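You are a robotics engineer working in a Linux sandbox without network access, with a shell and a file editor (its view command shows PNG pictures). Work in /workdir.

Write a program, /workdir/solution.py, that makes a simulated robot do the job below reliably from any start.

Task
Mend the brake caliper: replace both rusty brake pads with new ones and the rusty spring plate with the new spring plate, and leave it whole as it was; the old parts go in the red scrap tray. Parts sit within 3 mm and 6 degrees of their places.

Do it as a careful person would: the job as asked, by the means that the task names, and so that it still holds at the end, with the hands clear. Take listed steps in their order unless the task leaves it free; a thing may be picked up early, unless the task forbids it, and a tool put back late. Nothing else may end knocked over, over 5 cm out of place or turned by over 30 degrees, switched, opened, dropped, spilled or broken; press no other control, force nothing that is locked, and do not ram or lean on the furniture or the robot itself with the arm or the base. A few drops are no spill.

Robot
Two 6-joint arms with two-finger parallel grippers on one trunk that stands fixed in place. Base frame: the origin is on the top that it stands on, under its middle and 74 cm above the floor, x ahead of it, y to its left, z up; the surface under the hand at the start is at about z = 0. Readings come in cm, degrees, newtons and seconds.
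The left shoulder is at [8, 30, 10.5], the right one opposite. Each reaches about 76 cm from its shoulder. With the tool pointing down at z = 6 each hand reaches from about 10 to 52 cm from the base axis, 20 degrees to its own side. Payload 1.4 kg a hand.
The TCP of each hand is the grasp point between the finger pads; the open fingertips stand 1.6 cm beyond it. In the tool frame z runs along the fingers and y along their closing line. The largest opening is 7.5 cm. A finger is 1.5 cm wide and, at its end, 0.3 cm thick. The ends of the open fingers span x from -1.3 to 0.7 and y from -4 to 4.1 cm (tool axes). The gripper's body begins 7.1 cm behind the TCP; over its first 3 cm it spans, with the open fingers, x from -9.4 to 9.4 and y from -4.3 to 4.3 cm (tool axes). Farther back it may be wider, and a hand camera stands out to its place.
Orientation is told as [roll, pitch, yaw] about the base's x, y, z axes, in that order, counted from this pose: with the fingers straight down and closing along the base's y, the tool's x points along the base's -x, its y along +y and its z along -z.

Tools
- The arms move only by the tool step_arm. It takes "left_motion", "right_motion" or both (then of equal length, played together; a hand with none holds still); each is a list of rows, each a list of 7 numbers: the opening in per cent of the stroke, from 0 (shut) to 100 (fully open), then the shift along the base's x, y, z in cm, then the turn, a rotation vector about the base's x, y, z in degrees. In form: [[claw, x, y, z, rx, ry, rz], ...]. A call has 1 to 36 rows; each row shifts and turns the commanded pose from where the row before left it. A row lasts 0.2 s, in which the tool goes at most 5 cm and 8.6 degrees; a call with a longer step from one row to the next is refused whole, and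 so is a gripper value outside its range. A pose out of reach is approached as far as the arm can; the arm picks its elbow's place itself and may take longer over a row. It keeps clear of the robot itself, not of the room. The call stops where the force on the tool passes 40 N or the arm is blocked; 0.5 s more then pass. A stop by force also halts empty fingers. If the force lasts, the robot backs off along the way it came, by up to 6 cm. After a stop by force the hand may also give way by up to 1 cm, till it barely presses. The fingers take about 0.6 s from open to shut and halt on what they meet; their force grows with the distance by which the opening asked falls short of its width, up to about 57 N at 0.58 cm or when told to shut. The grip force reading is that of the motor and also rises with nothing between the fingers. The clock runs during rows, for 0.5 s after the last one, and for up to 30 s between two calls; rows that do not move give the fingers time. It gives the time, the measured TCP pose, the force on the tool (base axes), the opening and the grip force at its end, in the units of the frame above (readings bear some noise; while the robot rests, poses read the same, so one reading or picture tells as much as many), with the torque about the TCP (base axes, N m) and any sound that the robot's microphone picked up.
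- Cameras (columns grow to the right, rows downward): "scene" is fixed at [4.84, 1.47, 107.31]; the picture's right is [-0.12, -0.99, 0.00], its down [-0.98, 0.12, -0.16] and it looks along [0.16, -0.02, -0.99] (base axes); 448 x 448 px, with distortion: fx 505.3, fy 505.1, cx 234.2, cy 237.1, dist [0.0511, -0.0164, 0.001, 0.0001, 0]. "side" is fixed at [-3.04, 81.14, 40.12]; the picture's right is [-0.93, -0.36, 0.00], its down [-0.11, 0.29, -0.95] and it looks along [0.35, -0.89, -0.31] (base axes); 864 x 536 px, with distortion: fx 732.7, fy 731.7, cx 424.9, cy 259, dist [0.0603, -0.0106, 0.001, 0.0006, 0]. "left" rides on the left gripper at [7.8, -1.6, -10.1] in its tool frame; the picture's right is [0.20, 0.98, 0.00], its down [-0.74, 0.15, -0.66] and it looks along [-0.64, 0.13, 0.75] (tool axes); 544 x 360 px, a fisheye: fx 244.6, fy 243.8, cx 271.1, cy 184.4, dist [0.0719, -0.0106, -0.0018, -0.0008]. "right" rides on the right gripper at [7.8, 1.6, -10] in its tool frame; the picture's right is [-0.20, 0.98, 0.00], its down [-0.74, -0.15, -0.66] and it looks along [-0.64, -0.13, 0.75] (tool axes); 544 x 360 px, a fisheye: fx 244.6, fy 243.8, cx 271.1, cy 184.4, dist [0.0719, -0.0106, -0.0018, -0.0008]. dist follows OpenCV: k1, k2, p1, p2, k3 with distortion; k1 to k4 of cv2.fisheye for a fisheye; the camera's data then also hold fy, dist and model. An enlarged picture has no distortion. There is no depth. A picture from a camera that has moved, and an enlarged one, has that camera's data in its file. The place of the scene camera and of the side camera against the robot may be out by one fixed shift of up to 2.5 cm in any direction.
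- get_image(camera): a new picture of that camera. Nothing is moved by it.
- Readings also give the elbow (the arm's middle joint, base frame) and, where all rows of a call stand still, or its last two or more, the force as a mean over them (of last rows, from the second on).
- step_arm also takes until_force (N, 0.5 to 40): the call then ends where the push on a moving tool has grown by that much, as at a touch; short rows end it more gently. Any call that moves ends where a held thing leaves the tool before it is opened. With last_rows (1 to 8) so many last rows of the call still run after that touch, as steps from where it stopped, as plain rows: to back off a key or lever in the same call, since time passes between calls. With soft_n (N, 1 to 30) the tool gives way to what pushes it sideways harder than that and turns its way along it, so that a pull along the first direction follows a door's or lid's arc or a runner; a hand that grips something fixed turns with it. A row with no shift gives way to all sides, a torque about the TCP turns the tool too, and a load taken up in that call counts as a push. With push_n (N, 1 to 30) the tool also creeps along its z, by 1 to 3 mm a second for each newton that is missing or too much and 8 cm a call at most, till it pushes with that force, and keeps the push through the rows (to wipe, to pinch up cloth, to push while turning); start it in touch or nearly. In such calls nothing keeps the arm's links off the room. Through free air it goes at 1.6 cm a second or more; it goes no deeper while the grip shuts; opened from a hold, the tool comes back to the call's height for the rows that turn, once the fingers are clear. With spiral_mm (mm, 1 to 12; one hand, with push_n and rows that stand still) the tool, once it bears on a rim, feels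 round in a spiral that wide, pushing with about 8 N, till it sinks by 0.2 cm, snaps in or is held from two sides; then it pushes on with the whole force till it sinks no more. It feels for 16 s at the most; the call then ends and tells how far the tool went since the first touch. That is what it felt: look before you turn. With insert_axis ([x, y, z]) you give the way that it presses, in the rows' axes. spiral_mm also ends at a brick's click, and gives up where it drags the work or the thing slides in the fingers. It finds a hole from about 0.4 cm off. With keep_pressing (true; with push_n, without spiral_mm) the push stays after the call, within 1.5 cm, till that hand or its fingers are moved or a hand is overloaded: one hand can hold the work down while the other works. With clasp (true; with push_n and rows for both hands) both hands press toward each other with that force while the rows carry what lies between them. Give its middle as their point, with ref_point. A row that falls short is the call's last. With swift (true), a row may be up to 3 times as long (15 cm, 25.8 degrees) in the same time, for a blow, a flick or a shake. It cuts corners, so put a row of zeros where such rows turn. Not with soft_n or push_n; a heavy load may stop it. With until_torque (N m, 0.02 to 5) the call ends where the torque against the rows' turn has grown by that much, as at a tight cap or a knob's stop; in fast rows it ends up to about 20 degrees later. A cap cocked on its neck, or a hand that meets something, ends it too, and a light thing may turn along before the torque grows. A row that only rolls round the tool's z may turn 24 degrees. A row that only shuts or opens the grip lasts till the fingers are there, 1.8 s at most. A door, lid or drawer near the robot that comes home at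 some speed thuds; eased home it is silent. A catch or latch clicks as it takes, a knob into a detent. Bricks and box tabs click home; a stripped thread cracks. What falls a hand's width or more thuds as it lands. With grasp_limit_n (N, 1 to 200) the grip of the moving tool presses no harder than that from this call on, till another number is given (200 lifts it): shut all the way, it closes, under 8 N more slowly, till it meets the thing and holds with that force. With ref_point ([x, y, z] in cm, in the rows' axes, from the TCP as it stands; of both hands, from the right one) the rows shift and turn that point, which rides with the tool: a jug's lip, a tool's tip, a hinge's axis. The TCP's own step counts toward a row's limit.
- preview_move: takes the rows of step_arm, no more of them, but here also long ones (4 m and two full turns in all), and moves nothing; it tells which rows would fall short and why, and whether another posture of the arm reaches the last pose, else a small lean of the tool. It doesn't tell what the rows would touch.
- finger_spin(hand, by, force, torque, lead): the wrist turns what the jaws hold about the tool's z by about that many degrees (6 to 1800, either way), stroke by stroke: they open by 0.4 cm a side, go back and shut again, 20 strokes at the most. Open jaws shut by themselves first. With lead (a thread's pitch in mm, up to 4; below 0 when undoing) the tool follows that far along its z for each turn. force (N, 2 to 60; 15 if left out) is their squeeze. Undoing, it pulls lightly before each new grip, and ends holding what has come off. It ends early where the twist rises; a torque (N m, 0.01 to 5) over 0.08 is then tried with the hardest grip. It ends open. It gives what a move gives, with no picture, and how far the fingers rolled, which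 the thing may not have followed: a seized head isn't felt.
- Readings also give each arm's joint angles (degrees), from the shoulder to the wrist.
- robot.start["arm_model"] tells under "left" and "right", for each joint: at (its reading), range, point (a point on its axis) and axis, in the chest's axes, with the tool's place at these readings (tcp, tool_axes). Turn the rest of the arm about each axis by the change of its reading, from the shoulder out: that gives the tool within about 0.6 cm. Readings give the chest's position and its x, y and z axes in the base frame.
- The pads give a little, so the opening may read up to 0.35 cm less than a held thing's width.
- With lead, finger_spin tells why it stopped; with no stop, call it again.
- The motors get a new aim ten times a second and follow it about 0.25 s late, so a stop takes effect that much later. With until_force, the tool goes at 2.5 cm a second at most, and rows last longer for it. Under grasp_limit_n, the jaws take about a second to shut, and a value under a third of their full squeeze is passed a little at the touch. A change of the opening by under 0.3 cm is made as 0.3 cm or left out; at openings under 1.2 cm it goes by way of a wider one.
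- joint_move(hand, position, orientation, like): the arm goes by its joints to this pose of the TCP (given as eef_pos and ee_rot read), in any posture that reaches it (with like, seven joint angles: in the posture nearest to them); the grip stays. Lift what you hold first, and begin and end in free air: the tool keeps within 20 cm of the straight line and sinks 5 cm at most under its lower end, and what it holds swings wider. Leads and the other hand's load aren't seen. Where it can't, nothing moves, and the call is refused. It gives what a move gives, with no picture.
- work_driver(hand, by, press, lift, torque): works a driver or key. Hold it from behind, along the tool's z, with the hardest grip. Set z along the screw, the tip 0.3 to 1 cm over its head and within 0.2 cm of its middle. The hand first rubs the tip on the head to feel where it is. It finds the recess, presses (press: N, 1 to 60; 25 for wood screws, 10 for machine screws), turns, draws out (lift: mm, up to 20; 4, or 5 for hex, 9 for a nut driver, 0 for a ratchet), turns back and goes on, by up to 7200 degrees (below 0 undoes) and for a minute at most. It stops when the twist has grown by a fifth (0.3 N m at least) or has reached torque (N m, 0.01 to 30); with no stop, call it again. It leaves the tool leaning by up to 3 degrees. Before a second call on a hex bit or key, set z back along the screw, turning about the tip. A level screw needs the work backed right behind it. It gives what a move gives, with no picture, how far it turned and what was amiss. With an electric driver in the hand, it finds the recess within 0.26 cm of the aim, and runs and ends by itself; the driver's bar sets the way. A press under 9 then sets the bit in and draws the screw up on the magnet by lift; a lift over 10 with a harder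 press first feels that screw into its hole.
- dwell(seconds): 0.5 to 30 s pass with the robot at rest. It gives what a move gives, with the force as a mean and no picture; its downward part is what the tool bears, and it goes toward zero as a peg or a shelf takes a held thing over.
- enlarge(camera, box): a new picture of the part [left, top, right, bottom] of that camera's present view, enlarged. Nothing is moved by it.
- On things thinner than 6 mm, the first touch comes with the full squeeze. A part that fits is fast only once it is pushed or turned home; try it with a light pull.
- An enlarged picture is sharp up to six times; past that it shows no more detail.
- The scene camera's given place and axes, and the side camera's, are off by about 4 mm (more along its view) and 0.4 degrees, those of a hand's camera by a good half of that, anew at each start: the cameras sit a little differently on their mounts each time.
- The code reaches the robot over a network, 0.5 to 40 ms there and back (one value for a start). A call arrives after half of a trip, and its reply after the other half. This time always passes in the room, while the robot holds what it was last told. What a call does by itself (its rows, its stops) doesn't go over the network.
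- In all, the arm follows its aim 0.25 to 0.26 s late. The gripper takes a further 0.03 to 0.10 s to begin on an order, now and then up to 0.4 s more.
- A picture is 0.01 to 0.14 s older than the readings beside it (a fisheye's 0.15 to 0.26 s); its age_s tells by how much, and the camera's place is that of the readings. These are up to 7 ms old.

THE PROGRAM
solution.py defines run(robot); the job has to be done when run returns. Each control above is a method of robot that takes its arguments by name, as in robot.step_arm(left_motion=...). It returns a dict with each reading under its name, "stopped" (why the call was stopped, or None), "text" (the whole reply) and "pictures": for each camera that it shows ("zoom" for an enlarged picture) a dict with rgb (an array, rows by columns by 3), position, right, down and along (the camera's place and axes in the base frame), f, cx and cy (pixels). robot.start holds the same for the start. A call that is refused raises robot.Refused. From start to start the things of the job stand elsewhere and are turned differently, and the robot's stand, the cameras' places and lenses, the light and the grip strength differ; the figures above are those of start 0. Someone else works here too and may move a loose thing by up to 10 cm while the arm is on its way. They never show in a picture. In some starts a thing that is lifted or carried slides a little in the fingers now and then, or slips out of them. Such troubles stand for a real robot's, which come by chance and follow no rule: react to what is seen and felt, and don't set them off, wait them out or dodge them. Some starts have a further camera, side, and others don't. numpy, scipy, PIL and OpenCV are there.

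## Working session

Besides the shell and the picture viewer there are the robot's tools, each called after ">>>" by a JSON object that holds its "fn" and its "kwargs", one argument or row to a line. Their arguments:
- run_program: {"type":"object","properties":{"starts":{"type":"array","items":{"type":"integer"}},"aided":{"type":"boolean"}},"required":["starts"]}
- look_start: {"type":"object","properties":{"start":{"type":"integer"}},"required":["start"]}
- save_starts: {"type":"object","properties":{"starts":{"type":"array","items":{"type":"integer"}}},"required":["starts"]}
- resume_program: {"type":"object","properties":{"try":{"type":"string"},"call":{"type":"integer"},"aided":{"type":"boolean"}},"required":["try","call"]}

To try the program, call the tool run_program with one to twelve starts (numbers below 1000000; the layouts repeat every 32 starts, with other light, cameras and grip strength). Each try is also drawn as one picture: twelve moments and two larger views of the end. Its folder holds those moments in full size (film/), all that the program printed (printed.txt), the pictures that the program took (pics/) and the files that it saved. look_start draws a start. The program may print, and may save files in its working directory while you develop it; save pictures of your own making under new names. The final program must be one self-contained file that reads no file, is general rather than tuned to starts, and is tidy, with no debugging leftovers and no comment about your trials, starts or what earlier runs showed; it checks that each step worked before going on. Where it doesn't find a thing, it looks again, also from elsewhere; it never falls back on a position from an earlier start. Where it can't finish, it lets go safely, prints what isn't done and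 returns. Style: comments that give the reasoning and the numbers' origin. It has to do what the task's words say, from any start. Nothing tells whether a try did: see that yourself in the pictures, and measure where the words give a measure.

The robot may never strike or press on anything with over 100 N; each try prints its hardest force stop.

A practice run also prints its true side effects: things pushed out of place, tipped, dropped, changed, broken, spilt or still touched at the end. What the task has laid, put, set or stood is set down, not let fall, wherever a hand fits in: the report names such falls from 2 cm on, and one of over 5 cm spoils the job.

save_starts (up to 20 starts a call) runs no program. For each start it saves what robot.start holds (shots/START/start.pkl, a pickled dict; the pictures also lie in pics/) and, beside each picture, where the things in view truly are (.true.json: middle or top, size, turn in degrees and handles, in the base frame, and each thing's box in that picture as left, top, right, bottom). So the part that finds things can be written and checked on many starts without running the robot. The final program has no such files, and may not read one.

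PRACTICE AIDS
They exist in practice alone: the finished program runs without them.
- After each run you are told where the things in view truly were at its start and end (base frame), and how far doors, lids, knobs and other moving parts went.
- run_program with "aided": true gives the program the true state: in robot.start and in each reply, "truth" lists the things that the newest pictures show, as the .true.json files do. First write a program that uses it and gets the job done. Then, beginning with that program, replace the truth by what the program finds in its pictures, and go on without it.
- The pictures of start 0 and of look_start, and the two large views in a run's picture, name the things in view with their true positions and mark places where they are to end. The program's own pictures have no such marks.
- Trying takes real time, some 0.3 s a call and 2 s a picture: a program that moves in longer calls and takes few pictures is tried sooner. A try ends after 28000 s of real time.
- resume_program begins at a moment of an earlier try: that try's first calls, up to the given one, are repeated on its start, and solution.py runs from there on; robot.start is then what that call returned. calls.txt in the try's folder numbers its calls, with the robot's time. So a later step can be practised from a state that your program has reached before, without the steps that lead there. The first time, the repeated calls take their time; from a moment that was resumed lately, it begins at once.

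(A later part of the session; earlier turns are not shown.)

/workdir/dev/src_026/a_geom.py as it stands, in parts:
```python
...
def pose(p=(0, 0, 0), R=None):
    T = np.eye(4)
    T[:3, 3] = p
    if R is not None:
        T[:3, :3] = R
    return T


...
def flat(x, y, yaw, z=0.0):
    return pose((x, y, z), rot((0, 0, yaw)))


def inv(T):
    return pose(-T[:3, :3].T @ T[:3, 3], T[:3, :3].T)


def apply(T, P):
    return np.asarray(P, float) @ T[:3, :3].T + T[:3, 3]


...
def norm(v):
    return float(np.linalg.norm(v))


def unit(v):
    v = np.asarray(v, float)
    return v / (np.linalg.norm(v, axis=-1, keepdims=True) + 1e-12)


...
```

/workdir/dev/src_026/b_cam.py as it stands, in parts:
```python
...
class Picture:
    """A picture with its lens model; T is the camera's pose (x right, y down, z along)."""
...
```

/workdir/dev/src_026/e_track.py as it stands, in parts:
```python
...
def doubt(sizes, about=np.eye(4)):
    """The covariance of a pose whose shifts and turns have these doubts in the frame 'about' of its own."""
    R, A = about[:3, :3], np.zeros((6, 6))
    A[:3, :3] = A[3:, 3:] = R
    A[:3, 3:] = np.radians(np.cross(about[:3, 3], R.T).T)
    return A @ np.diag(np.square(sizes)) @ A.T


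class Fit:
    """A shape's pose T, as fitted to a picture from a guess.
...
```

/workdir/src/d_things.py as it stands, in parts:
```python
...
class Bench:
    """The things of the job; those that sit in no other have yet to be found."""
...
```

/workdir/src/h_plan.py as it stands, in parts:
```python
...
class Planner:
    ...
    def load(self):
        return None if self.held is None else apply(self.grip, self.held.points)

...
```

```bash
cd /workdir && cat src/k_job.py; cat dev/dbg.py dev/drop.py dev/state.py dev/lib.py dev/rec.sh
```

```text
# ---------------------------------------------------------------------------
# The steps of the job. Each can be begun again from wherever a try left its part.
# ---------------------------------------------------------------------------

ROLLS = [turn(x=roll) for roll in (0, 10, -10, 20, -20, 30, -30)]  # the hand may stand at any of these about a pin
PIN_WAY = (move(), move(0.5, 0, 5), move(11))  # a pin that the hand holds: home, from above, and drawn out
TIGHT = 4.0  # a pin sits tight over this much of its way


class Job(Hand):

    # -- parts in the caliper

    def seat(self, part):
        return self.caliper.T @ part.seat

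    def misfit(self, part, T):
        """How far a part at pose T is along its way out of its seat, how far beside that way, and how much turned."""
        middle, out = pose(part.shape.middle), unit(part.way_out)
        off = gap(middle, inv(self.seat(part)) @ part.alike(T, self.seat(part)) @ middle)
        return off[:3] @ out, norm(np.cross(off[:3], out)), norm(off[3:])

    def is_lodged(self, part, T):
        along, beside, turned_by = self.misfit(part, T)
        return along < norm(part.way_out) - 0.3 and beside < 0.7 and turned_by < 10

    def is_home(self, part):
        """By the task's 0.3 cm and 6 degrees."""
        along, beside, turned_by = self.misfit(part, part.T)
        return part.carrier is self.caliper and np.hypot(along, beside) < 0.3 and turned_by < 6

    def sight_lodged(self, part):
        """Set right the place of a part that is in its seat or on its way out of it; tells whether it is there."""
        seat = self.seat(part)
        part.put(seat @ pose(part.way_out / 2))
        pic, fits = self.picture(part, 0.5 + norm(part.way_out) / 3), []
        sizes = [0.5, 0.05, 0.05, 0.5, 0.5, 0.5] if part.shape is PIN else [0.15, 0.15, 0.4, 1.5, 1.5, 1.5]
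        for shift in part.shifts():
            fits.append(self.fit(pic, part, 0.5, doubt(sizes, pose(part.shape.middle)), seat @ pose(shift)))
            if fits[0].score > 0.45:
                break
        fit = max(fits, key=lambda f: f.score)
        part.put(fit.T if fit.score > SEEN else seat, self.caliper)
        return fit.score > SEEN

    def suited(self, part):
        """The grasps with which the arm reaches all along a part's way in and out."""
        ends = self.seat(part), pose(part.way_out) @ self.seat(part)
        return [g for g in part.proper if self.plan.allows([T @ g.T for T in ends], g.opening, self.things, margin=4)]

    def take_out(self, part):
        """Lift a pad or a spring plate out of the caliper, if it is in there."""
        if part.carrier is self.caliper:
            grasp = first(self.suited(part), f"reach the {part.name}")
            self.arm.opening = grasp.opening
            self.plan.go(self.plan.eased(move(z=4.5) @ part.T @ grasp.T))
            self.sight_caliper()
            self.close_on(part, grasp, 2.6 * UP)
            self.lift(3)

    def leave(self, part, opening, way):
        """Let go of a part that has gone into its seat, and see that it sits there."""
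        if self.misfit(part, self.held_pose())[0] > 0.7:
            raise Trouble(f"the {part.name} did not go all the way in")
        part.put(self.seat(part), self.caliper)
        self.let_go(opening, way)
        if not (self.sight_lodged(part) and self.is_home(part)):
            raise Trouble(f"the {part.name} does not sit right")

    def share_out_pads(self):
        """The new pads are alike: take them in the order, and to the seats, that need no change of grasp."""
        holder, pads = self.bench.holder, self.bench.pads

        def arrange(slots, seats):
            for pad, slot, seat in zip(pads, slots, seats):
                pad.carrier, pad.offset, pad.seat = holder, slot, seat

        def merit(plan):
            arrange(*plan)
            direct = 0
            for pad in pads:
                direct += any(self.holds(pad, pad.T, self.suited(pad)))
                pad.put(self.seat(pad), self.caliper)
            return direct

        if all(pad.carrier is holder for pad in pads):
            orders = itertools.permutations([pad.offset for pad in pads]), itertools.permutations(PAD_SEATS)
            arrange(*max(itertools.product(*orders), key=merit))

    def fit_pad(self, pad):
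        arm, plan = self.arm, self.plan
        if self.is_home(pad):
            return
        self.share_out_pads()
        self.take_out(pad)
        self.fetch(pad, self.suited(pad))
        plan.go(self.at(self.seat(pad) @ move(-0.6, 0, 7.4)))
        self.sight_caliper()
        self.sight_held()
        seat = self.seat(pad)
        # In between the bridges, well clear of the wall; then along the wall past the disc's top; then down freely.
        start = self.at(seat @ move(-0.6, 0, 7.0))
        arm.settle(start, 0.1, apply(plan.grip, (0, 0, 0)))
        if not arm.push(start, -2.5 * UP, 0.5, 0.35):
            raise Trouble("a new pad caught on a bridge")
        arm.push(self.at(seat @ move(-0.6, 0, 4.5)), 0.85 * seat[:3, 0], 0.45, 1.0)
        if not arm.push(self.at(seat @ move(0.25, 0, 4.5)), -1.8 * UP, 0.6, 0.4):
            raise Trouble("a new pad caught on the disc")
        arm.push(self.at(seat @ move(-0.1, 0, 2.7)), -2.8 * UP, 0.6, 0.4)
        self.leave(pad, 2.4, 4.5 * UP)

    def fit_spring(self, spring):
        arm, plan = self.arm, self.plan
        if self.is_home(spring):
            return
        self.take_out(spring)
        self.fetch(spring, self.suited(spring))

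        def over(x, z, roll):
            T = self.seat(spring) @ move(x, 0, z)
            return plan.eased(self.at(T @ turn(y=roll)), T[:3, 3], self.caliper.T[:3, 0])

        plan.go(over(0.35, 5.8, -14))
        self.sight_caliper()
        self.sight_held()
        # It has 0.1 cm of play between the pads' tabs. So it is rolled, goes in with its low side first,
        # and is laid against that tab before the high side follows.
        arm.settle(over(0.35, 5.4, -14), 0.1, apply(plan.grip, (0, 0, 0)))
        for x, z, roll in [(0.35, 4.9, -14), (0.35, 4.35, -14), (0, 4.35, -14), (-0.35, 4.35, -14),
                           (-0.35, 3.85, -14), (-0.3, 3.35, -14), (-0.1, 2.8, -7), (0, 2.2, 0),
                           (0, 1.6, 0), (0, 1.1, 0), (0, 0.5, 0), (0, -0.1, 0)]:
            goal = over(x, z, roll)
            arm.play([arm.angles(goal)])
            if arm.T[2, 3] - goal[2, 3] > 0.4 and z > 0:
                raise Trouble("the new spring plate caught")
        self.leave(spring, 2.8, 5 * UP)

    # -- pins

    def grip_pin(self, pin):
        """Take hold of the head of a pin that is in the caliper; gives its seat, rolled as the hand stands."""
        roll, grasp = first(((roll, g) for g in pin.pulling for roll in ROLLS
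                             if self.plan.allows([self.seat(pin) @ roll @ M @ g.T for M in PIN_WAY],
                                                 g.opening, [pin], room=0.1, margin=10)), "reach a pin")
        pin.put(pin.alike(pin.T, self.seat(pin) @ roll), self.caliper)
        self.arm.opening = grasp.opening
        self.plan.go(pin.T @ PIN_WAY[1] @ grasp.T)
        self.sight_caliper()
        self.close_on(pin, grasp, pin.T[:3, :3] @ (0.2, 0, 2.0))
        return self.seat(pin) @ roll

    def pin_out(self, pin):
        """By how much the held pin stands out of its seat."""
        return self.misfit(pin, self.held_pose())[0]

    def remove_pin(self, pin):
        if pin.carrier is self.caliper:
            seat = self.grip_pin(pin)
            if self.pin_out(pin) < TIGHT:
                self.arm.drive(self.at(seat)[:3, :3], (0, 0, 0.7), seat[:3, 0], TIGHT + 0.5 - self.pin_out(pin))
            if self.pin_out(pin) < TIGHT - 1:
                raise Trouble("a pin is stuck")
            self.arm.glide(self.at(seat @ move(SHAFT + 2)))
        elif self.plan.held is None:
            if pin.middle()[2] < 1 and any(self.holds(pin, pin.T, pin.proper)):
                return
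            self.pick(pin, pin.proper)
        self.sight_held()
        self.lay_down(pin.proper)

    def thread_pin(self, pin):
        """Bring the held pin's tip into its hole; gives its seat, rolled as the hand stands."""
        arm, plan = self.arm, self.plan
        roll = first((roll for roll in ROLLS if plan.allows([self.at(self.seat(pin) @ roll @ M) for M in PIN_WAY],
                                                            3, room=0.05, margin=10)), "put a pin in")
        # The hole is hidden once the pin is in line with it, so the last look is from above.
        plan.go(self.at(self.seat(pin) @ roll @ move(3, 0, 5)))
        self.sight_caliper()
        seat = self.seat(pin) @ roll
        arm.glide(self.at(seat @ move(SHAFT + 2, 0, 3)))
        self.sight_held()
        arm.glide(self.at(seat @ move(SHAFT + 1.5)))
        for aside, up in [(0, 0), (0, 0.35), (0, -0.35), (0.3, 0), (-0.3, 0), (0, 0.7), (0, -0.7)]:
            start = self.at(seat @ move(SHAFT + 0.7, aside, up))
            arm.settle(start, 0.1, apply(plan.grip, (-SHAFT, 0, 0)))
            if arm.push(start, -2.4 * seat[:3, 0], 0.6, 0.6):
                return seat
        arm.glide(self.at(seat @ move(SHAFT + 1.5)))
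        raise Trouble("a pin did not find its hole")

    def fit_pin(self, pin):
        arm = self.arm
        if self.is_home(pin):
            return
        if pin.carrier is self.caliper:
            seat = self.grip_pin(pin)
        else:
            self.fetch(pin, pin.proper)
            seat = self.thread_pin(pin)
        inward, out = -seat[:3, 0], self.pin_out(pin)
        arm.push(self.at(seat @ move(out)), out * inward, 0.7, 0.9)
        R, point = self.at(seat)[:3, :3], apply(self.plan.grip, (1.4, 0, 0))
        force = arm.drive(R, point, inward, self.pin_out(pin) + 0.5)
        # Stay on it for a moment, then ease off, so that the hand does not spring forward when it opens.
        for share in (0.85, 0.85, 0.1):
            arm.bear(R, share * force * inward, point)
        self.leave(pin, 3.0, seat[:3, :3] @ (0.5, 0, 5))

    # -- the old parts

    def berths(self, part):
        """Ways to lay the held part in the tray: its poses there as it is let go and as it comes to lie.

        The pads go flat to the far wall, where the tipped hand clears the rim, and the spring plate to the
        near one. Only where the floor has no room does a part go on top of another.
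        """
        tray, base, is_pad = self.bench.tray, self.arm.real.base[:2], isinstance(part, Pad)
        obstacles, inside = self.plan.obstacles(tray), np.subtract(TRAY_INSIDE, 0.7)
        for height in (0.05, 0.5, 2.0):
            options = []
            for yaw, (rest, tip) in itertools.product(range(0, 360, 15), part.lays[is_pad:]):
                start, end = (flat(0, 0, yaw, TRAY_FLOOR + height) @ T for T in part.lay(rest, tip))
                P, pointing = apply(end, part.shape.corners)[:, :2], (tray.T @ self.at(start))[:3, 2]
                if pointing[2] < -0.5 and pointing[:2] @ unit(tray.T[:2, 3] - base) > 0.1:
                    for spot in itertools.product(*np.linspace(-inside - P.min(0), inside - P.max(0), 8).T):
                        far = norm(apply(tray.T, (*spot, 0))[:2] - base)
                        cost = 0.2 * abs((yaw + 45) % 90 - 45) + abs(tip) + (-far if is_pad else far)
                        options.append((cost, len(options), move(*spot) @ start, move(*spot) @ end))
            for _, _, start, end in sorted(options):
                goal = self.at(tray.T @ start)
                if (goal[:2, 2] @ unit(goal[:2, 3] - base) > 0.2
                        and distance(apply(tray.T @ end, part.points), obstacles, 0.5) >= 0.5
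                        and self.plan.allows([goal, move(z=4) @ goal], parting(goal, self.arm.width), room=0.4, margin=8)):
                    yield start, end

    def scrap(self, part):
        tray = self.bench.tray
        if part.carrier is tray:
            return
        self.take_out(part)
        if self.plan.held is None:
            self.pick(part, part.proper)
        self.sight_held()
        start, end = first(self.berths(part), f"lay the {part.name} in the tray")
        self.plan.go(move(z=4) @ self.at(tray.T @ start))
        if not self.sight(tray, 1.0):
            self.seek(tray)
            raise Trouble("the tray is not where it was")
        self.set_down(tray.T @ start, tray.T @ end, tray)

    # -- after trouble

    def withdraw(self):
        """Get the hand out into free air, with the part if that is still in it and comes along."""
        arm, part, start = self.arm, self.plan.held, self.arm.T
        if part:
            part.put(self.held_pose())
            with contextlib.suppress(Trouble):
                arm.glide(start, rest=2)
                if not (part.shape is PIN and self.is_lodged(part, part.T)):
                    return self.lift()
            if arm.width > EMPTY:
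                arm.glide(start)
            self.let_go(parting(start, arm.width), 4 * free_side(start))
        with contextlib.suppress(Trouble):
            self.lift()

    def relocate(self, part):
        """Find a part again, and note whether it is in the caliper or the tray."""
        bench = self.bench
        if part.carrier is bench.holder:
            with contextlib.suppress(Trouble):
                self.seek(bench.holder)
        T = part.alike(self.find(part), self.seat(part))
        P = apply(inv(bench.tray.T) @ T, part.shape.corners)
        in_tray = (np.abs(P[:, :2]) < np.add(TRAY_INSIDE, 0.5)).all() and P[:, 2].min() < TRAY_RIM - 1
        part.put(T, self.caliper if self.is_lodged(part, T) else bench.tray if in_tray else None)

    def persist(self, step, part, tries=8):
        """Do a step. After trouble, see how things stand and begin it again; in the end with a new hold."""
        for attempt in range(tries):
            try:
                if attempt:
                    self.withdraw()
                    if self.plan.held is None:
                        self.relocate(part)
                    elif attempt % 3 == 0:
                        self.sight_held()
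                        self.lay_down(part.proper)
                return step(self, part)
            except Trouble:
                if attempt == tries - 1:
                    raise

    def stand_back(self):
        """Lay down what is still in the hand, and get clear."""
        for action in (self.withdraw, lambda: self.plan.held and self.lay_down(), self.park):
            with contextlib.suppress(Trouble):
                action()


def begin(robot, bench):
    """Get both arms out of the view, find the caliper, and give the work to the arm that is nearer to it."""
    left, right = Job(robot, "left", bench), Job(robot, "right", bench)
    for job in (left, right):
        job.arm.glide(job.lookout(0, 0), pace=2.5)
        job.park()
    for job, other in ((left, right), (right, left)):
        job.plan.fixed.append((arm_shape(other.arm), np.eye(4)))
    for job in (left, right):
        if bench.caliper.T is None:
            with contextlib.suppress(Trouble):
                job.seek(bench.caliper)
            job.park()
    if bench.caliper.T is None:
        raise Trouble("not found: caliper")
    return min((left, right), key=lambda job: norm(job.arm.real.base - bench.caliper.middle()))


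def run(robot):
    bench, job = Bench(), None
    steps = ([("take out", Job.remove_pin, pin) for pin in bench.pins]
             + [("scrap", Job.scrap, part) for part in bench.old]
             + [("fit", Job.fit_pad, pad) for pad in bench.pads] + [("fit", Job.fit_spring, bench.spring)]
             + [("put back", Job.fit_pin, pin) for pin in bench.pins])
    try:
        job = begin(robot, bench)
        job.calibrate()
        job.seek(bench.tray, bench.holder, bench.spring, least=len(job.stands) + 5)
        while steps:
            job.persist(*steps[0][1:])
            steps.pop(0)
        print("The caliper is mended, and the old parts are in the tray.")
    except (Trouble, robot.Refused) as trouble:
        print(f"Gave up: {trouble}. Not done: " + ", ".join(f"{verb} a {part.name}" for verb, _, part in steps) + ".")
    if job:
        job.stand_back()


# ---- development only: overlays of all fits, and a log
import os, pickle, time, sys, traceback
from PIL import Image
np.set_printoptions(precision=2,suppress=True,linewidth=200)
DBG=dict(n=0,calls=0,job=None,f=None,who=('','',0),pics=True,t0=time.time())
_NAMES={id(globals()[n]):n for n in 'CALIPER HOLDER TRAY PIN OLD_PAD NEW_PAD OLD_SPRING NEW_SPRING PALM'.split()}
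_NAMES.update({id(FINGERS[0]):'FINGERS[0]',id(FINGERS[1]):'FINGERS[1]'})
def log(*a):
    with open('log.txt','a') as f: print(*a,file=f)
def overlay(pic,shape,T,others=(),name='',img=None,col=(0,255,0)):
    e=Edges(pic,shape,inv(pic.T)@T,[(s,inv(pic.T)@M) for s,M in others],1200)
    im=pic.rgb.copy() if img is None else img
    for u in e.uv: im[int(round(u[1])),int(round(u[0]))]=col
    return im
def packpic(pic):
    p=dict(pic.__dict__); p['_features']={}; p['rgb']=cv2.imencode('.jpg',pic.rgb,[1,97])[1]; return p
def savefit(pic,shape,f,others,guess=None,tag='f',name=None,**kw):
    DBG['n']+=1; name=name or _NAMES.get(id(shape),"x"); n=f'{tag}{DBG["n"]:03d}_{name}'
    im=overlay(pic,shape,f.T,others) if f else pic.rgb.copy()
    if f: cv2.putText(im,f'{n} {f.score:.2f} {f.count}',(4,14),0,.5,(255,0,255),1)
    Image.fromarray(im).save(n+'.jpg',quality=85)
    pickle.dump(dict(pic=packpic(pic),shape=name,T=f and f.T,guess=guess,others=[(_NAMES.get(id(s)),M) for s,M in others],**kw),open(n+'.pkl','wb'))
    return n
_fit=Eyes.fit
def fit(self,pic,thing,slack,prior,guess=None):
    f=_fit(self,pic,thing,slack,prior,guess); g=thing.T if guess is None else guess
    if pic is DBG.get('lastfit') and f.score<=DBG['best']+.005: return f
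    DBG['lastfit'],DBG['best']=pic,f.score
    n=savefit(pic,thing.shape,f,self.around(thing),g,slack=slack,prior=prior,tool=self.arm.T,width=self.arm.width)
    log(' ',n,sys._getframe(1).f_code.co_name,'%.2f'%f.score,f.count,gap(np.eye(4),inv(g)@f.T)); return f
Eyes.fit=fit
_sweep=sweep
def sweep(pic,shape,rests,turns,spot,others,slack,prior):
    t=time.time(); f=_sweep(pic,shape,rests,turns,spot,others,slack,prior); L=sys._getframe(1).f_locals
    n=savefit(pic,shape,f,others,tag='f',name=_NAMES[id(L['thing'].shape)],spot=spot,slack=slack,prior=prior)
    log(' ',n,'SWEEP',getattr(L['camera'],'name','hand'),np.array(spot),*(('%.2f'%f.score,f.count,f.T[:3,3],'yaw %.0f tilt %.0f'%(yaw_of(f.T),tilt_of(f.T))) if f else ()),'%.1fs'%(time.time()-t)); return f
_TopView=TopView.__init__
def _tv(self,pic,height,known):
    _TopView(self,pic,height,known)
    if pic is not DBG.get('last'):
        DBG['last']=pic; n=savefit(pic,None,None,known,name='view'); log(' ',n)
TopView.__init__=_tv
_bn=TopView.bareness
def _bareness(self,size):
    r=_bn(self,size); L=sys._getframe(1).f_locals
    if 'fit' in L: log('     bareness %.2f'%r[cell_of(L['thing'].middle())])
    return r
TopView.bareness=_bareness
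_take=Arm.take
def take(self,reply):
    _take(self,reply)
    if reply is self.robot.start: return
    for l in reply.get('text','').split('\n'):
        k=l.split(':')[0]
        if not (k.startswith(('left_','right_','left joints','right joints','clock','chest','picture')) or not l.strip()) and 'camera' not in l: log('   >>',l[:260])
Arm.take=take
_play=Arm.play
def play(self,path,rest=0,effort=np.zeros(6)):
    k=1+(sys._getframe(1).f_code.co_name=='sail'); who,who2,F=sys._getframe(k).f_code.co_name,sys._getframe(k+1).f_code.co_name,sys._getframe(k).f_locals.get('force')
    try: _play(self,path,rest,effort)
    finally:
        j=DBG['job']
        if j is not None and self is j.arm and j.caliper.T is not None:
            C=j.caliper.T; R=C[:3,:3]; d=gap(self.real.forward(path[-1]),self.T); ex=''
            if who=='bear': ex='F %.1f'%norm(F)
            p=apply(inv(C),(self.T@j.plan.grip if j.plan.held else self.T)[:3,3])
            log('   ',who2[:9].ljust(9),who[:6].ljust(6),'H' if j.plan.held else 'T',p,'e',d[:3]@R,np.round(d[3:]@R,1),'f',np.round(self.force@R),'w',self.width,ex,'#%d'%DBG['calls'])
Arm.play=play
_learn=Arm.learn
def learn(self,pic,fit,m):
    ok=_learn(self,pic,fit,m)
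    if not ok: log('  REJECTED')
    return ok
Arm.learn=learn
def _trouble(self,*a):
    Exception.__init__(self,*a); m='TROUBLE %s @%s #%d'%(a[0],','.join(x.name for x in traceback.extract_stack()[-5:-1]),DBG['calls']); log(m); print(m)
Trouble.__init__=_trouble
def _wrap(name):
    f=getattr(Job,name)
    def g(self,*a,**k):
        if name=='calibrate': DBG['job']=self
        log('=====',name,*[getattr(x,'name','') for x in a],'#%d'%DBG['calls'],'%.0fs'%(time.time()-DBG['t0']))
        r=f(self,*a,**k)
        if name in('seek','calibrate','relocate'): log('  ->',[(t.name,t.T[:3,3].round(1).tolist(),round(yaw_of(t.T))) for t in (a or [self.caliper]) if t.T is not None],[s.shift[:3,3].round(1).tolist() for s in self.stands])
        return r
    setattr(Job,name,g)
for _n in 'calibrate seek remove_pin scrap fit_pad fit_spring fit_pin withdraw relocate lay_down pick stand_back'.split(): _wrap(_n)
class _Counted:
    def __init__(s,r): s.r=r; s.start=r.start; s.Refused=r.Refused
    def __getattr__(s,n):
        f=getattr(s.r,n)
        def g(**k):
            DBG['calls']+=1; r=f(**k)
            if r.get('truth'): DBG['truth']=r['truth']
            return r
        return g
_run=run
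def run(robot): DBG['t0']=time.time(); _run(_Counted(robot))
_persist=Job.persist
def persist(self,step,part,*a):
    try: dump_state(self,'state_%03d.pkl'%DBG['calls'])
    except Exception as e: log('no state',repr(e))
    return _persist(self,step,part,*a)
Job.persist=persist

_sh=Eyes.sight_held
def sight_held(self):
    g=self.plan.grip@np.eye(4); _sh(self); P=move(z=1.)
    log('  grip change',gap(np.eye(4),inv(P)@self.plan.grip@inv(g)@P) if not np.allclose(g,self.plan.grip) else 'NOT SEEN')
Eyes.sight_held=sight_held
def truth_of(part):
    t=DBG.get('truth') or []; t=t['things'] if isinstance(t,dict) else t
    n={'pin':'pad pin','rusty pad':'rusty brake pad','new pad':'new blue brake pad'}.get(part.name,part.name)
    return [(x['centre'],x.get('yaw'),x.get('tilt')) for x in t if x['name']==n and 'centre' in x]
_looks=Eyes.looks
def looks(self,part,spot,close):
    t=time.time(); L=_looks(self,part,spot,close); DBG['n']+=1; n='L%03d_%s'%(DBG['n'],_NAMES[id(part.shape)]); DBG['L']=n,L; DBG['ag']=[]
    pickle.dump(dict(pics=[(packpic(l.pic),[(_NAMES.get(id(s)),M) for s,M in l.known]) for l in L],spot=spot,close=close,part=part.name,T=part.T,seat=self.seat(part),truth=truth_of(part)),open(n+'.pkl','wb'))
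    if L and not close: Image.fromarray(np.hstack([l.pic.rgb for l in L])).save(n+'.jpg',quality=80)
    log(' ',n,'close' if close else 'wide',spot,len(L),'truth',truth_of(part)); return L
Eyes.looks=looks
_agree=agree
def agree(L,shape,T):
    s,T2=_agree(L,shape,T); DBG['ag'].append(s)
    if s>=max(DBG['ag']):
        im=np.hstack([overlay(l.pic,shape,T2,l.known) for l in L]); cv2.putText(im,'%s %.2f'%(DBG['L'][0],s),(4,16),0,.6,(255,0,255),1); Image.fromarray(im).save(DBG['L'][0]+'.jpg',quality=85)
        log('     agree %d %.2f'%(len(DBG['ag'])-1,s),apply(T2,shape.middle),'up',T2[2,:3])
    return s,T2
_hh=Hand.handhold
def handhold(self,part,wanted):
    t=time.time(); T,g=_hh(self,part,wanted); G=T@g.T
    log('  hold','wanted' if any(g is w for w in wanted) else 'makeshift',g.thickness,'tip',apply(g.T,(0,0,TIP)),'dir',g.T[:3,2],'world dir',G[:3,2],'x',G[:3,0],'%.0fs'%(time.time()-t)); return T,g
Hand.handhold=handhold

# ---- development only: a test rig that lets go of the part once in each step, to exercise the recovery
DROP=dict(left=None,rng=None,origin=None)
_persist2=Job.persist
def persist(self,step,part,*a):
    if DROP['rng'] is None: DROP['rng']=np.random.default_rng(int(self.arm.lens.rgb.sum()))
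    n={'remove_pin':32,'scrap':32,'fit_pad':45,'fit_spring':50,'fit_pin':55}[step.__name__ if step.__name__!='g' else [k for k in('remove_pin','scrap','fit_pad','fit_spring','fit_pin') if getattr(Job,k) is step][0]]
    DROP.update(left=int(DROP['rng'].uniform(0,n)),origin=part.middle())
    return _persist2(self,step,part,*a)
Job.persist=persist
_send=Arm.send
def send(self,steps):
    j=DBG['job']
    if j is None or not self.burden[0] or DROP['left'] is None or (len(steps)<4 and norm(apply(j.held_pose(),j.plan.held.shape.middle)-DROP['origin'])<5): return _send(self,steps)
    k=DROP['left']
    if k>=len(steps): DROP['left']-=len(steps); return _send(self,steps)
    DROP['left']=None; log('  DROP',j.plan.held.name,'#%d'%DBG['calls']); print('DROP',j.plan.held.name,'#%d'%DBG['calls'])
    for d in reversed(steps[k+3:]): self.aim=nudge(self.aim,-d)
    f=self.robot.step_arm; key=self.side+'_motion'; rows=[[0.,*map(float,d)] for d in steps[:k+3]]+[[0.]*7]*3
    for r in (k,k+1): rows[r]=[100*(self.width+.9)/STROKE]+rows[r][1:]
    while rows:
        cut=len(rows)%36 or 36; reply=f(**{key:rows[:cut]}); rows=rows[cut:]; self.take(reply)
        if reply['stopped']: self.aim,self.effort=read_pose(reply,self.side),np.zeros(6); break
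    self.rested=False
    raise Trouble('test drop')
Arm.send=send

# ---- development only: the job's state as a file
import pickle, types
class _P(pickle.Pickler):
    def persistent_id(s,o):
        if type(o).__name__ in('_Counted','Mock'): return 'robot'
        if isinstance(o,Shape):
            for n in 'CALIPER HOLDER TRAY PIN OLD_PAD NEW_PAD OLD_SPRING NEW_SPRING PALM FOOT POLE'.split():
                if globals()[n] is o: return n
        if isinstance(o,type) and globals().get(o.__name__) is o: return o.__name__
    def reducer_override(s,o):
        if isinstance(o,Picture) and o.rgb is not None:
            c=copy.copy(o); c.rgb=None; c._features={}; return c.__reduce_ex__(2)
        return NotImplemented
def dump_state(job,f): _P(open(f,'wb'),2).dump(job)
def load_state(f,robot=None):
    u=pickle.Unpickler(open(f,'rb')); u.persistent_load=lambda n: robot if n=='robot' else globals()[n]; return u.load()
import glob,pickle,sys,time,json,os
from PIL import Image
for _f in sorted(glob.glob('/workdir/src/*.py')): exec(compile(open(_f).read(),_f,'exec'))
np.set_printoptions(precision=2,suppress=True,linewidth=170)
def draw(pic,shape,T,others=(),scale=1,img=None,count=2500,col=(0,255,0)):
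    e=Edges(pic,shape,T,others,count)
    im=cv2.resize(pic.rgb,None,fx=scale,fy=scale,interpolation=cv2.INTER_CUBIC) if img is None else img
    for u in (e.uv+.5)*scale-.5: im[int(round(u[1])),int(round(u[0]))]=col
    return im
def mont(ims,cols,out='/workdir/dev/m.png'):
    w=max(i.shape[1] for i in ims);h=max(i.shape[0] for i in ims)
    W=np.zeros((h*((len(ims)+cols-1)//cols),w*cols,3),np.uint8)
    for j,i in enumerate(ims): W[(j//cols)*h:(j//cols)*h+i.shape[0],(j%cols)*w:(j%cols)*w+i.shape[1]]=i
    Image.fromarray(W).save(out)
def true_pose(truth,name,k=0):
    t=[x for x in truth if x['name']==name][k]
    return flat(t['centre'][0],t['centre'][1],t['yaw'])
def all_truth(k):
    tr={}
    for f in sorted(glob.glob(f'/workdir/shots/{k}/pics/*.true.json')):
        for x in json.load(open(f))['things']: tr[x['name']]=x
    return tr
DBG=dict(calls=0); log=lambda *a:None
def loadfit(f):
    d=pickle.load(open(f,'rb')); p=Picture.__new__(Picture); p.__dict__=d['pic']
    if p.rgb.ndim<3: p.rgb=cv2.imdecode(p.rgb,1)
    d['pic']=p; d['shape']=eval(d['shape']); d['others']=[(eval(n),M) for n,M in d['others'] if n]; return d
def loadview(f):
    d=pickle.load(open(f,'rb')); p=Picture.__new__(Picture); p.__dict__=d['pic']; p.rgb=cv2.imdecode(p.rgb,1); return p,[(eval(n),M) for n,M in d['others'] if n]
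#!/bin/bash
# the recovery lines of a log
grep -E "=====|DROP|TROUBLE|agree|  L[0-9]|  hold|NOT SEEN|>>" /workdir/runs/$1/log.txt | grep -v -E "===== (withdraw|relocate)|test drop|has left the hand|>> (truth|true)" | awk '/agree/{a=$0;next}{if(a)print a;a="";print}' | sed 's/np.float64//g' | cut -c1-${2:-190}
```

```bash
cd /workdir && ls runs | tail -20; dev/rec.sh 027_start9 170 | head -150
```

```text
025_start124
025_start96
025_start97
025_start98
026_start129
026_start131
026_start136
026_start138
026_start140
026_start142
026_start145
026_start148
026_start150
026_start152
026_start155
026_start158
027_start28
027_start30
027_start5
027_start9
===== seek caliper #4 7s
===== calibrate #8 28s
===== seek tray pad holder new spring plate #42 87s
===== remove_pin pin #63 136s
   >> heard: pop
===== lay_down  #85 155s
  DROP pin #85
  L028_PIN close [ 30.01 -42.03   4.02] 3 truth [([28.7, -41.2, 0.5], -116.0, 87), ([41.8, -20.2, 8.4], -45.0, 90)]
     agree 2 0.65 [ 28.19 -40.44   1.83] up [-0.05 -0.86  0.51]
===== remove_pin pin #98 171s
===== pick pin  #98 171s
  hold wanted 1.26 tip [ 1.46  0.   -0.5 ] dir [ 0.12  0.   -0.99] world dir [ 0.07 -0.04 -1.  ] x [-0.89  0.46 -0.08] 0s
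TROUBLE the fingers missed the pin @remove_pin,g,pick,close_on #106
  L030_PIN close [ 28.59 -40.65   1.79] 3 truth [([28.7, -41.2, 0.5], -116.0, 87), ([41.8, -20.2, 8.4], -45.0, 90)]
     agree 0 0.63 [ 28.2  -40.4    1.67] up [-0.02 -0.03  1.  ]
===== remove_pin pin #115 188s
===== pick pin  #115 188s
  hold wanted 1.26 tip [ 1.46  0.   -0.5 ] dir [ 0.12  0.   -0.99] world dir [ 0.09 -0.04 -1.  ] x [-0.89  0.46 -0.1 ] 0s
TROUBLE the fingers missed the pin @remove_pin,g,pick,close_on #123
  L032_PIN close [ 28.68 -40.61   1.61] 3 truth [([28.7, -41.3, 0.5], -115.0, 87), ([41.8, -20.2, 8.4], -45.0, 90)]
     agree 0 0.63 [ 28.3  -40.48   1.47] up [-0.01 -0.02  1.  ]
===== remove_pin pin #132 206s
===== pick pin  #132 206s
  hold wanted 1.26 tip [ 1.46  0.   -0.5 ] dir [ 0.12  0.   -0.99] world dir [ 0.1  -0.05 -0.99] x [-0.89  0.45 -0.11] 0s
TROUBLE the fingers missed the pin @remove_pin,g,pick,close_on #140
  L034_PIN close [ 28.7  -40.72   1.43] 3 truth [([28.7, -41.3, 0.5], -115.0, 87), ([41.8, -20.2, 8.4], -45.0, 90)]
     agree 6 0.62 [ 28.34 -40.62   1.36] up [-0.01 -0.21 -0.98]
===== remove_pin pin #149 225s
===== pick pin  #149 225s
  hold wanted 1.26 tip [ 1.46  0.   -0.5 ] dir [ 0.12  0.   -0.99] world dir [ 0.1  -0.05 -0.99] x [-0.89  0.45 -0.12] 0s
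TROUBLE the fingers missed the pin @remove_pin,g,pick,close_on #157
  L036_PIN close [ 28.71 -40.8    1.34] 3 truth [([28.7, -41.2, 0.5], -115.0, 87), ([41.8, -20.2, 8.4], -45.0, 90)]
     agree 5 0.66 [ 28.1  -40.47   1.73] up [-0.03 -0.68  0.73]
===== remove_pin pin #166 245s
===== pick pin  #166 245s
  hold wanted 1.26 tip [ 1.46  0.   -0.5 ] dir [ 0.12  0.   -0.99] world dir [ 0.08 -0.04 -1.  ] x [-0.89  0.44 -0.09] 0s
TROUBLE the fingers missed the pin @remove_pin,g,pick,close_on #174
  L038_PIN close [ 28.59 -40.63   1.69] 3 truth [([28.7, -41.3, 0.5], -114.0, 87), ([41.8, -20.2, 8.4], -45.0, 90)]
     agree 8 0.63 [ 28.2  -40.56   1.55] up [-0.02 -0.12  0.99]
===== remove_pin pin #183 265s
===== pick pin  #183 265s
  hold wanted 1.26 tip [ 1.46  0.   -0.5 ] dir [ 0.12  0.   -0.99] world dir [ 0.1  -0.05 -0.99] x [-0.89  0.44 -0.11] 0s
TROUBLE the fingers missed the pin @remove_pin,g,pick,close_on #193
  L040_PIN close [ 28.65 -40.71   1.51] 3 truth [([28.9, -40.7, 0.5], -115.0, 88), ([41.8, -20.2, 8.4], -45.0, 90)]
     agree 7 0.66 [ 29.41 -40.45   0.36] up [ 0.02 -0.9  -0.44]
===== remove_pin pin #202 287s
===== pick pin  #202 287s
  hold makeshift 1.26 tip [ 1.1   0.   -0.25] dir [ 0.  0. -1.] world dir [ 0.02 -0.01 -1.  ] x [-0.91  0.41 -0.02] 0s
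===== lay_down  #215 301s
===== remove_pin pin #225 310s
   >> heard: pop
===== lay_down  #249 334s
  DROP pin #249
   >> heard: thud
  L050_PIN close [ 26.97 -51.27   4.63] 3 truth [([29.6, -42.3, 0.5], -117.0, 88), ([21.3, -53.6, 0.5], -171.0, 87)]
     agree 3 0.53 [ 21.6  -53.27   0.62] up [0.04 0.83 0.56]
===== remove_pin pin #263 355s
===== scrap rusty spring plate #263 355s
  DROP rusty spring plate #284
  L056_OLD_SPRING close [ 54.36 -40.17   3.71] 3 truth [([53.9, -40.9, 2.1], -45.0, 0)]
     agree 1 0.60 [ 54.26 -40.68   2.1 ] up [ 0.   -0.01  1.  ]
===== scrap rusty spring plate #298 401s
===== scrap rusty pad #298 401s
  DROP rusty pad #323
===== scrap rusty pad #327 438s
  grip change NOT SEEN
  grip change NOT SEEN
===== scrap rusty pad #344 458s
  DROP rusty pad #365
   >> heard: thud
  L076_OLD_PAD close [ 65.57 -51.05  18.3 ] 3 truth [([72.3, -44.3, 1.2], -62.0, 90), ([63.5, -52.2, 1.2], -62.0, 90)]
     agree 1 0.46 [ 63.81 -51.91   1.45] up [1.   0.01 0.01]
===== scrap rusty pad #380 503s
===== fit_pad new pad #380 503s
===== pick new pad  #380 503s
  hold wanted 0.5 tip [-0.25  0.    6.6 ] dir [ 0.   -0.34 -0.94] world dir [ 0.19  0.28 -0.94] x [-0.54 -0.77 -0.34] 0s
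  DROP new pad #394
  L082_NEW_PAD close [ 17.8  -13.55  15.4 ] 3 truth [([22.1, -17.2, 4.8], -35.0, 0), ([17.7, -13.7, 4.8], 145.0, 0)]
     agree 1 0.47 [ 18.02 -13.51   4.37] up [0.   0.01 1.  ]
===== fit_pad new pad #409 534s
===== pick new pad  #409 534s
  hold wanted 0.5 tip [-0.25  0.    6.6 ] dir [ 0.   -0.34 -0.94] world dir [ 0.19  0.28 -0.94] x [-0.53 -0.78 -0.33] 0s
===== fit_pad new pad #446 570s
===== pick new pad  #446 570s
  hold wanted 0.5 tip [-0.25  0.    6.6 ] dir [ 0.    0.34 -0.94] world dir [ 0.19  0.29 -0.94] x [-0.53 -0.78 -0.35] 0s
===== fit_spring new spring plate #484 608s
===== pick new spring plate  #484 608s
  hold wanted 1.6 tip [0.  0.  1.9] dir [ 0.31  0.   -0.95] world dir [-0.25  0.18 -0.95] x [ 0.76 -0.58 -0.31] 0s
  DROP new spring plate #499
  L099_NEW_SPRING close [15.84  1.55 10.41] 3 truth [([15.1, -0.1, 1.7], 143.0, 0)]
     agree 4 0.29 [15.01 -0.9   3.12] up [0.1  0.1  0.99]
  L101_NEW_SPRING wide [15.84  1.55 10.41] 3 truth [([15.1, -0.1, 1.7], 143.0, 0)]
   >> the right forearm leant on something, up to 5 N
   >> the right forearm leant on something, up to 6 N
   >> the right forearm leant on something, up to 4 N
  L102_NEW_SPRING close [30.16 27.17  2.53] 3 truth [([15.1, -0.1, 1.7], 143.0, 0)]
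     agree 7 0.21 [31.15 31.12  1.97] up [ 0.94  0.31 -0.11]
  L103_NEW_SPRING close [ 8.53 27.81  5.49] 1 truth [([15.1, -0.1, 1.7], 143.0, 0)]
  L106_NEW_SPRING close [14.81 -2.65  4.32] 3 truth [([15.1, -0.1, 1.7], 143.0, 0)]
     agree 1 0.55 [15.33  0.19  1.37] up [ 0.   -0.01  1.  ]
===== fit_spring new spring plate #547 690s
===== pick new spring plate  #547 690s
  hold wanted 1.6 tip [0.  0.  1.9] dir [ 0.31  0.   -0.95] world dir [ 0.25 -0.18 -0.95] x [-0.77  0.57 -0.31] 0s
===== fit_pin pin #583 740s
===== pick pin  #583 740s
  hold wanted 1.26 tip [ 1.46  0.   -0.5 ] dir [ 0.12  0.   -0.99] world dir [ 0.15 -0.08 -0.99] x [-0.88  0.44 -0.17] 0s
  DROP pin #617
  L117_PIN close [ 37.98 -26.96   8.94] 3 truth [([39.4, -28.6, 8.4], -135.0, 91), ([21.3, -53.6, 0.5], -171.0, 87)]
     agree 13 0.60 [ 39.56 -28.41   8.52] up [-0.03  0.01  1.  ]
===== fit_pin pin #631 797s
   >> heard: snap
===== fit_pin pin #659 825s
===== pick pin  #659 825s
  hold wanted 1.26 tip [ 1.46  0.   -0.5 ] dir [ 0.12  0.   -0.99] world dir [ 0.05 -0.15 -0.99] x [-0.31  0.94 -0.16] 0s
  DROP pin #690
  L124_PIN close [ 43.42 -21.59   9.03] 3 truth [([36.5, -25.6, 8.4], -135.0, 90), ([44.9, -23.2, 8.3], -133.0, 91)]
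     agree 14 0.55 [ 45.24 -23.22   8.34] up [-0.03  0.03  1.  ]
===== fit_pin pin #704 877s
   >> heard: snap
===== stand_back #734 907s
```

```bash
cd /workdir && cat >> dev/lib.py <<'E'
def loadlooks(f):
    d=pickle.load(open(f,'rb')); out=[]
    for p,known in d['pics']:
        pic=Picture.__new__(Picture); pic.__dict__=p; pic.rgb=cv2.imdecode(pic.rgb,1)
        out.append((pic,[(eval(n),M) for n,M in known if n]))
    d['views']=out; b=Bench(); d['thing']=[t for t in b.things if t.name==d['part']][0]; return d
E
cat > dev/t13.py <<'E'
exec(open('/workdir/dev/lib.py').read())
for f in ['027_start9/L030_PIN','027_start9/L040_PIN','027_start9/L050_PIN','027_start9/L106_NEW_SPRING','027_start9/L099_NEW_SPRING']:
    d=loadlooks(f'/workdir/runs/{f}.pkl'); th=d['thing']
    print(f,d['spot'],d['truth'])
    c,yaw,_=min(d['truth'],key=lambda t:norm(np.array(t[0][:2])-d['spot'][:2]))
    for pic,known in d['views']:
        best=None
        for y in (yaw,yaw+90,yaw-90,yaw+180):
            T=flat(c[0],c[1],y)@th.rests[0]
            fit=Fit(pic,th.shape,T,known,1.0,doubt([1,1,.01,.1,.1,8],inv(T)@pose(apply(T,th.shape.middle))))
            if best is None or fit.score>best.score: best=fit
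        print('  cam',pic.T[:3,3],'dir',unit(np.array(c)-pic.T[:3,3]),'%.2f'%best.score,best.count,apply(best.T,th.shape.middle)-c)
E
python3 dev/t13.py
```

```text
027_start9/L030_PIN [ 28.59 -40.65   1.79] [([28.7, -41.2, 0.5], -116.0, 87), ([41.8, -20.2, 8.4], -45.0, 90)]
  cam [ 13.97 -31.99  22.1 ] dir [ 0.53 -0.33 -0.78] 0.58 163 [ 0.32  0.3  -0.02]
  cam [ 11.5  -30.74  24.94] dir [ 0.54 -0.33 -0.77] 0.58 164 [ 0.28  0.34 -0.02]
  cam [ 11.52 -30.83  24.92] dir [ 0.54 -0.33 -0.77] 0.57 164 [ 0.3   0.34 -0.02]
027_start9/L040_PIN [ 28.65 -40.71   1.51] [([28.9, -40.7, 0.5], -115.0, 88), ([41.8, -20.2, 8.4], -45.0, 90)]
  cam [ 14.05 -32.06  22.26] dir [ 0.54 -0.31 -0.78] 0.67 162 [ 0.32  0.33 -0.02]
  cam [ 11.47 -30.76  25.05] dir [ 0.55 -0.31 -0.77] 0.69 164 [ 0.25  0.34 -0.02]
  cam [ 11.62 -30.83  24.94] dir [ 0.55 -0.31 -0.78] 0.67 163 [ 0.28  0.36 -0.02]
027_start9/L050_PIN [ 26.97 -51.27   4.63] [([29.6, -42.3, 0.5], -117.0, 88), ([21.3, -53.6, 0.5], -171.0, 87)]
  cam [ 16.14 -38.09  22.21] dir [ 0.19 -0.57 -0.8 ] 0.27 173 [ 0.34  0.41 -0.02]
  cam [ 12.19 -40.55  20.94] dir [ 0.35 -0.5  -0.79] 0.27 156 [ 0.59 -0.71 -0.02]
  cam [ 16.11 -33.96  18.72] dir [ 0.19 -0.72 -0.67] 0.24 204 [ 0.7   0.25 -0.02]
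027_start9/L106_NEW_SPRING [14.81 -2.65  4.32] [([15.1, -0.1, 1.7], 143.0, 0)]
  cam [  8.   -18.4   22.16] dir [ 0.25  0.65 -0.72] 0.53 455 [ 0.18  0.11 -0.  ]
  cam [ 11.97 -20.76  20.91] dir [ 0.11  0.73 -0.68] 0.47 494 [ 0.12  0.03 -0.  ]
  cam [  7.   -20.98  24.94] dir [ 0.25  0.65 -0.72] 0.53 459 [ 0.12  0.01 -0.  ]
027_start9/L099_NEW_SPRING [15.84  1.55 10.41] [([15.1, -0.1, 1.7], 143.0, 0)]
  cam [  9.23 -14.12  22.25] dir [ 0.23  0.55 -0.8 ] 0.56 504 [ 0.2   0.18 -0.  ]
  cam [ 13.26 -16.53  21.04] dir [ 0.07  0.65 -0.76] 0.47 548 [ 0.13  0.07 -0.  ]
  cam [  8.31 -16.8   25.1 ] dir [ 0.23  0.57 -0.79] 0.56 501 [ 0.13  0.12 -0.  ]
```

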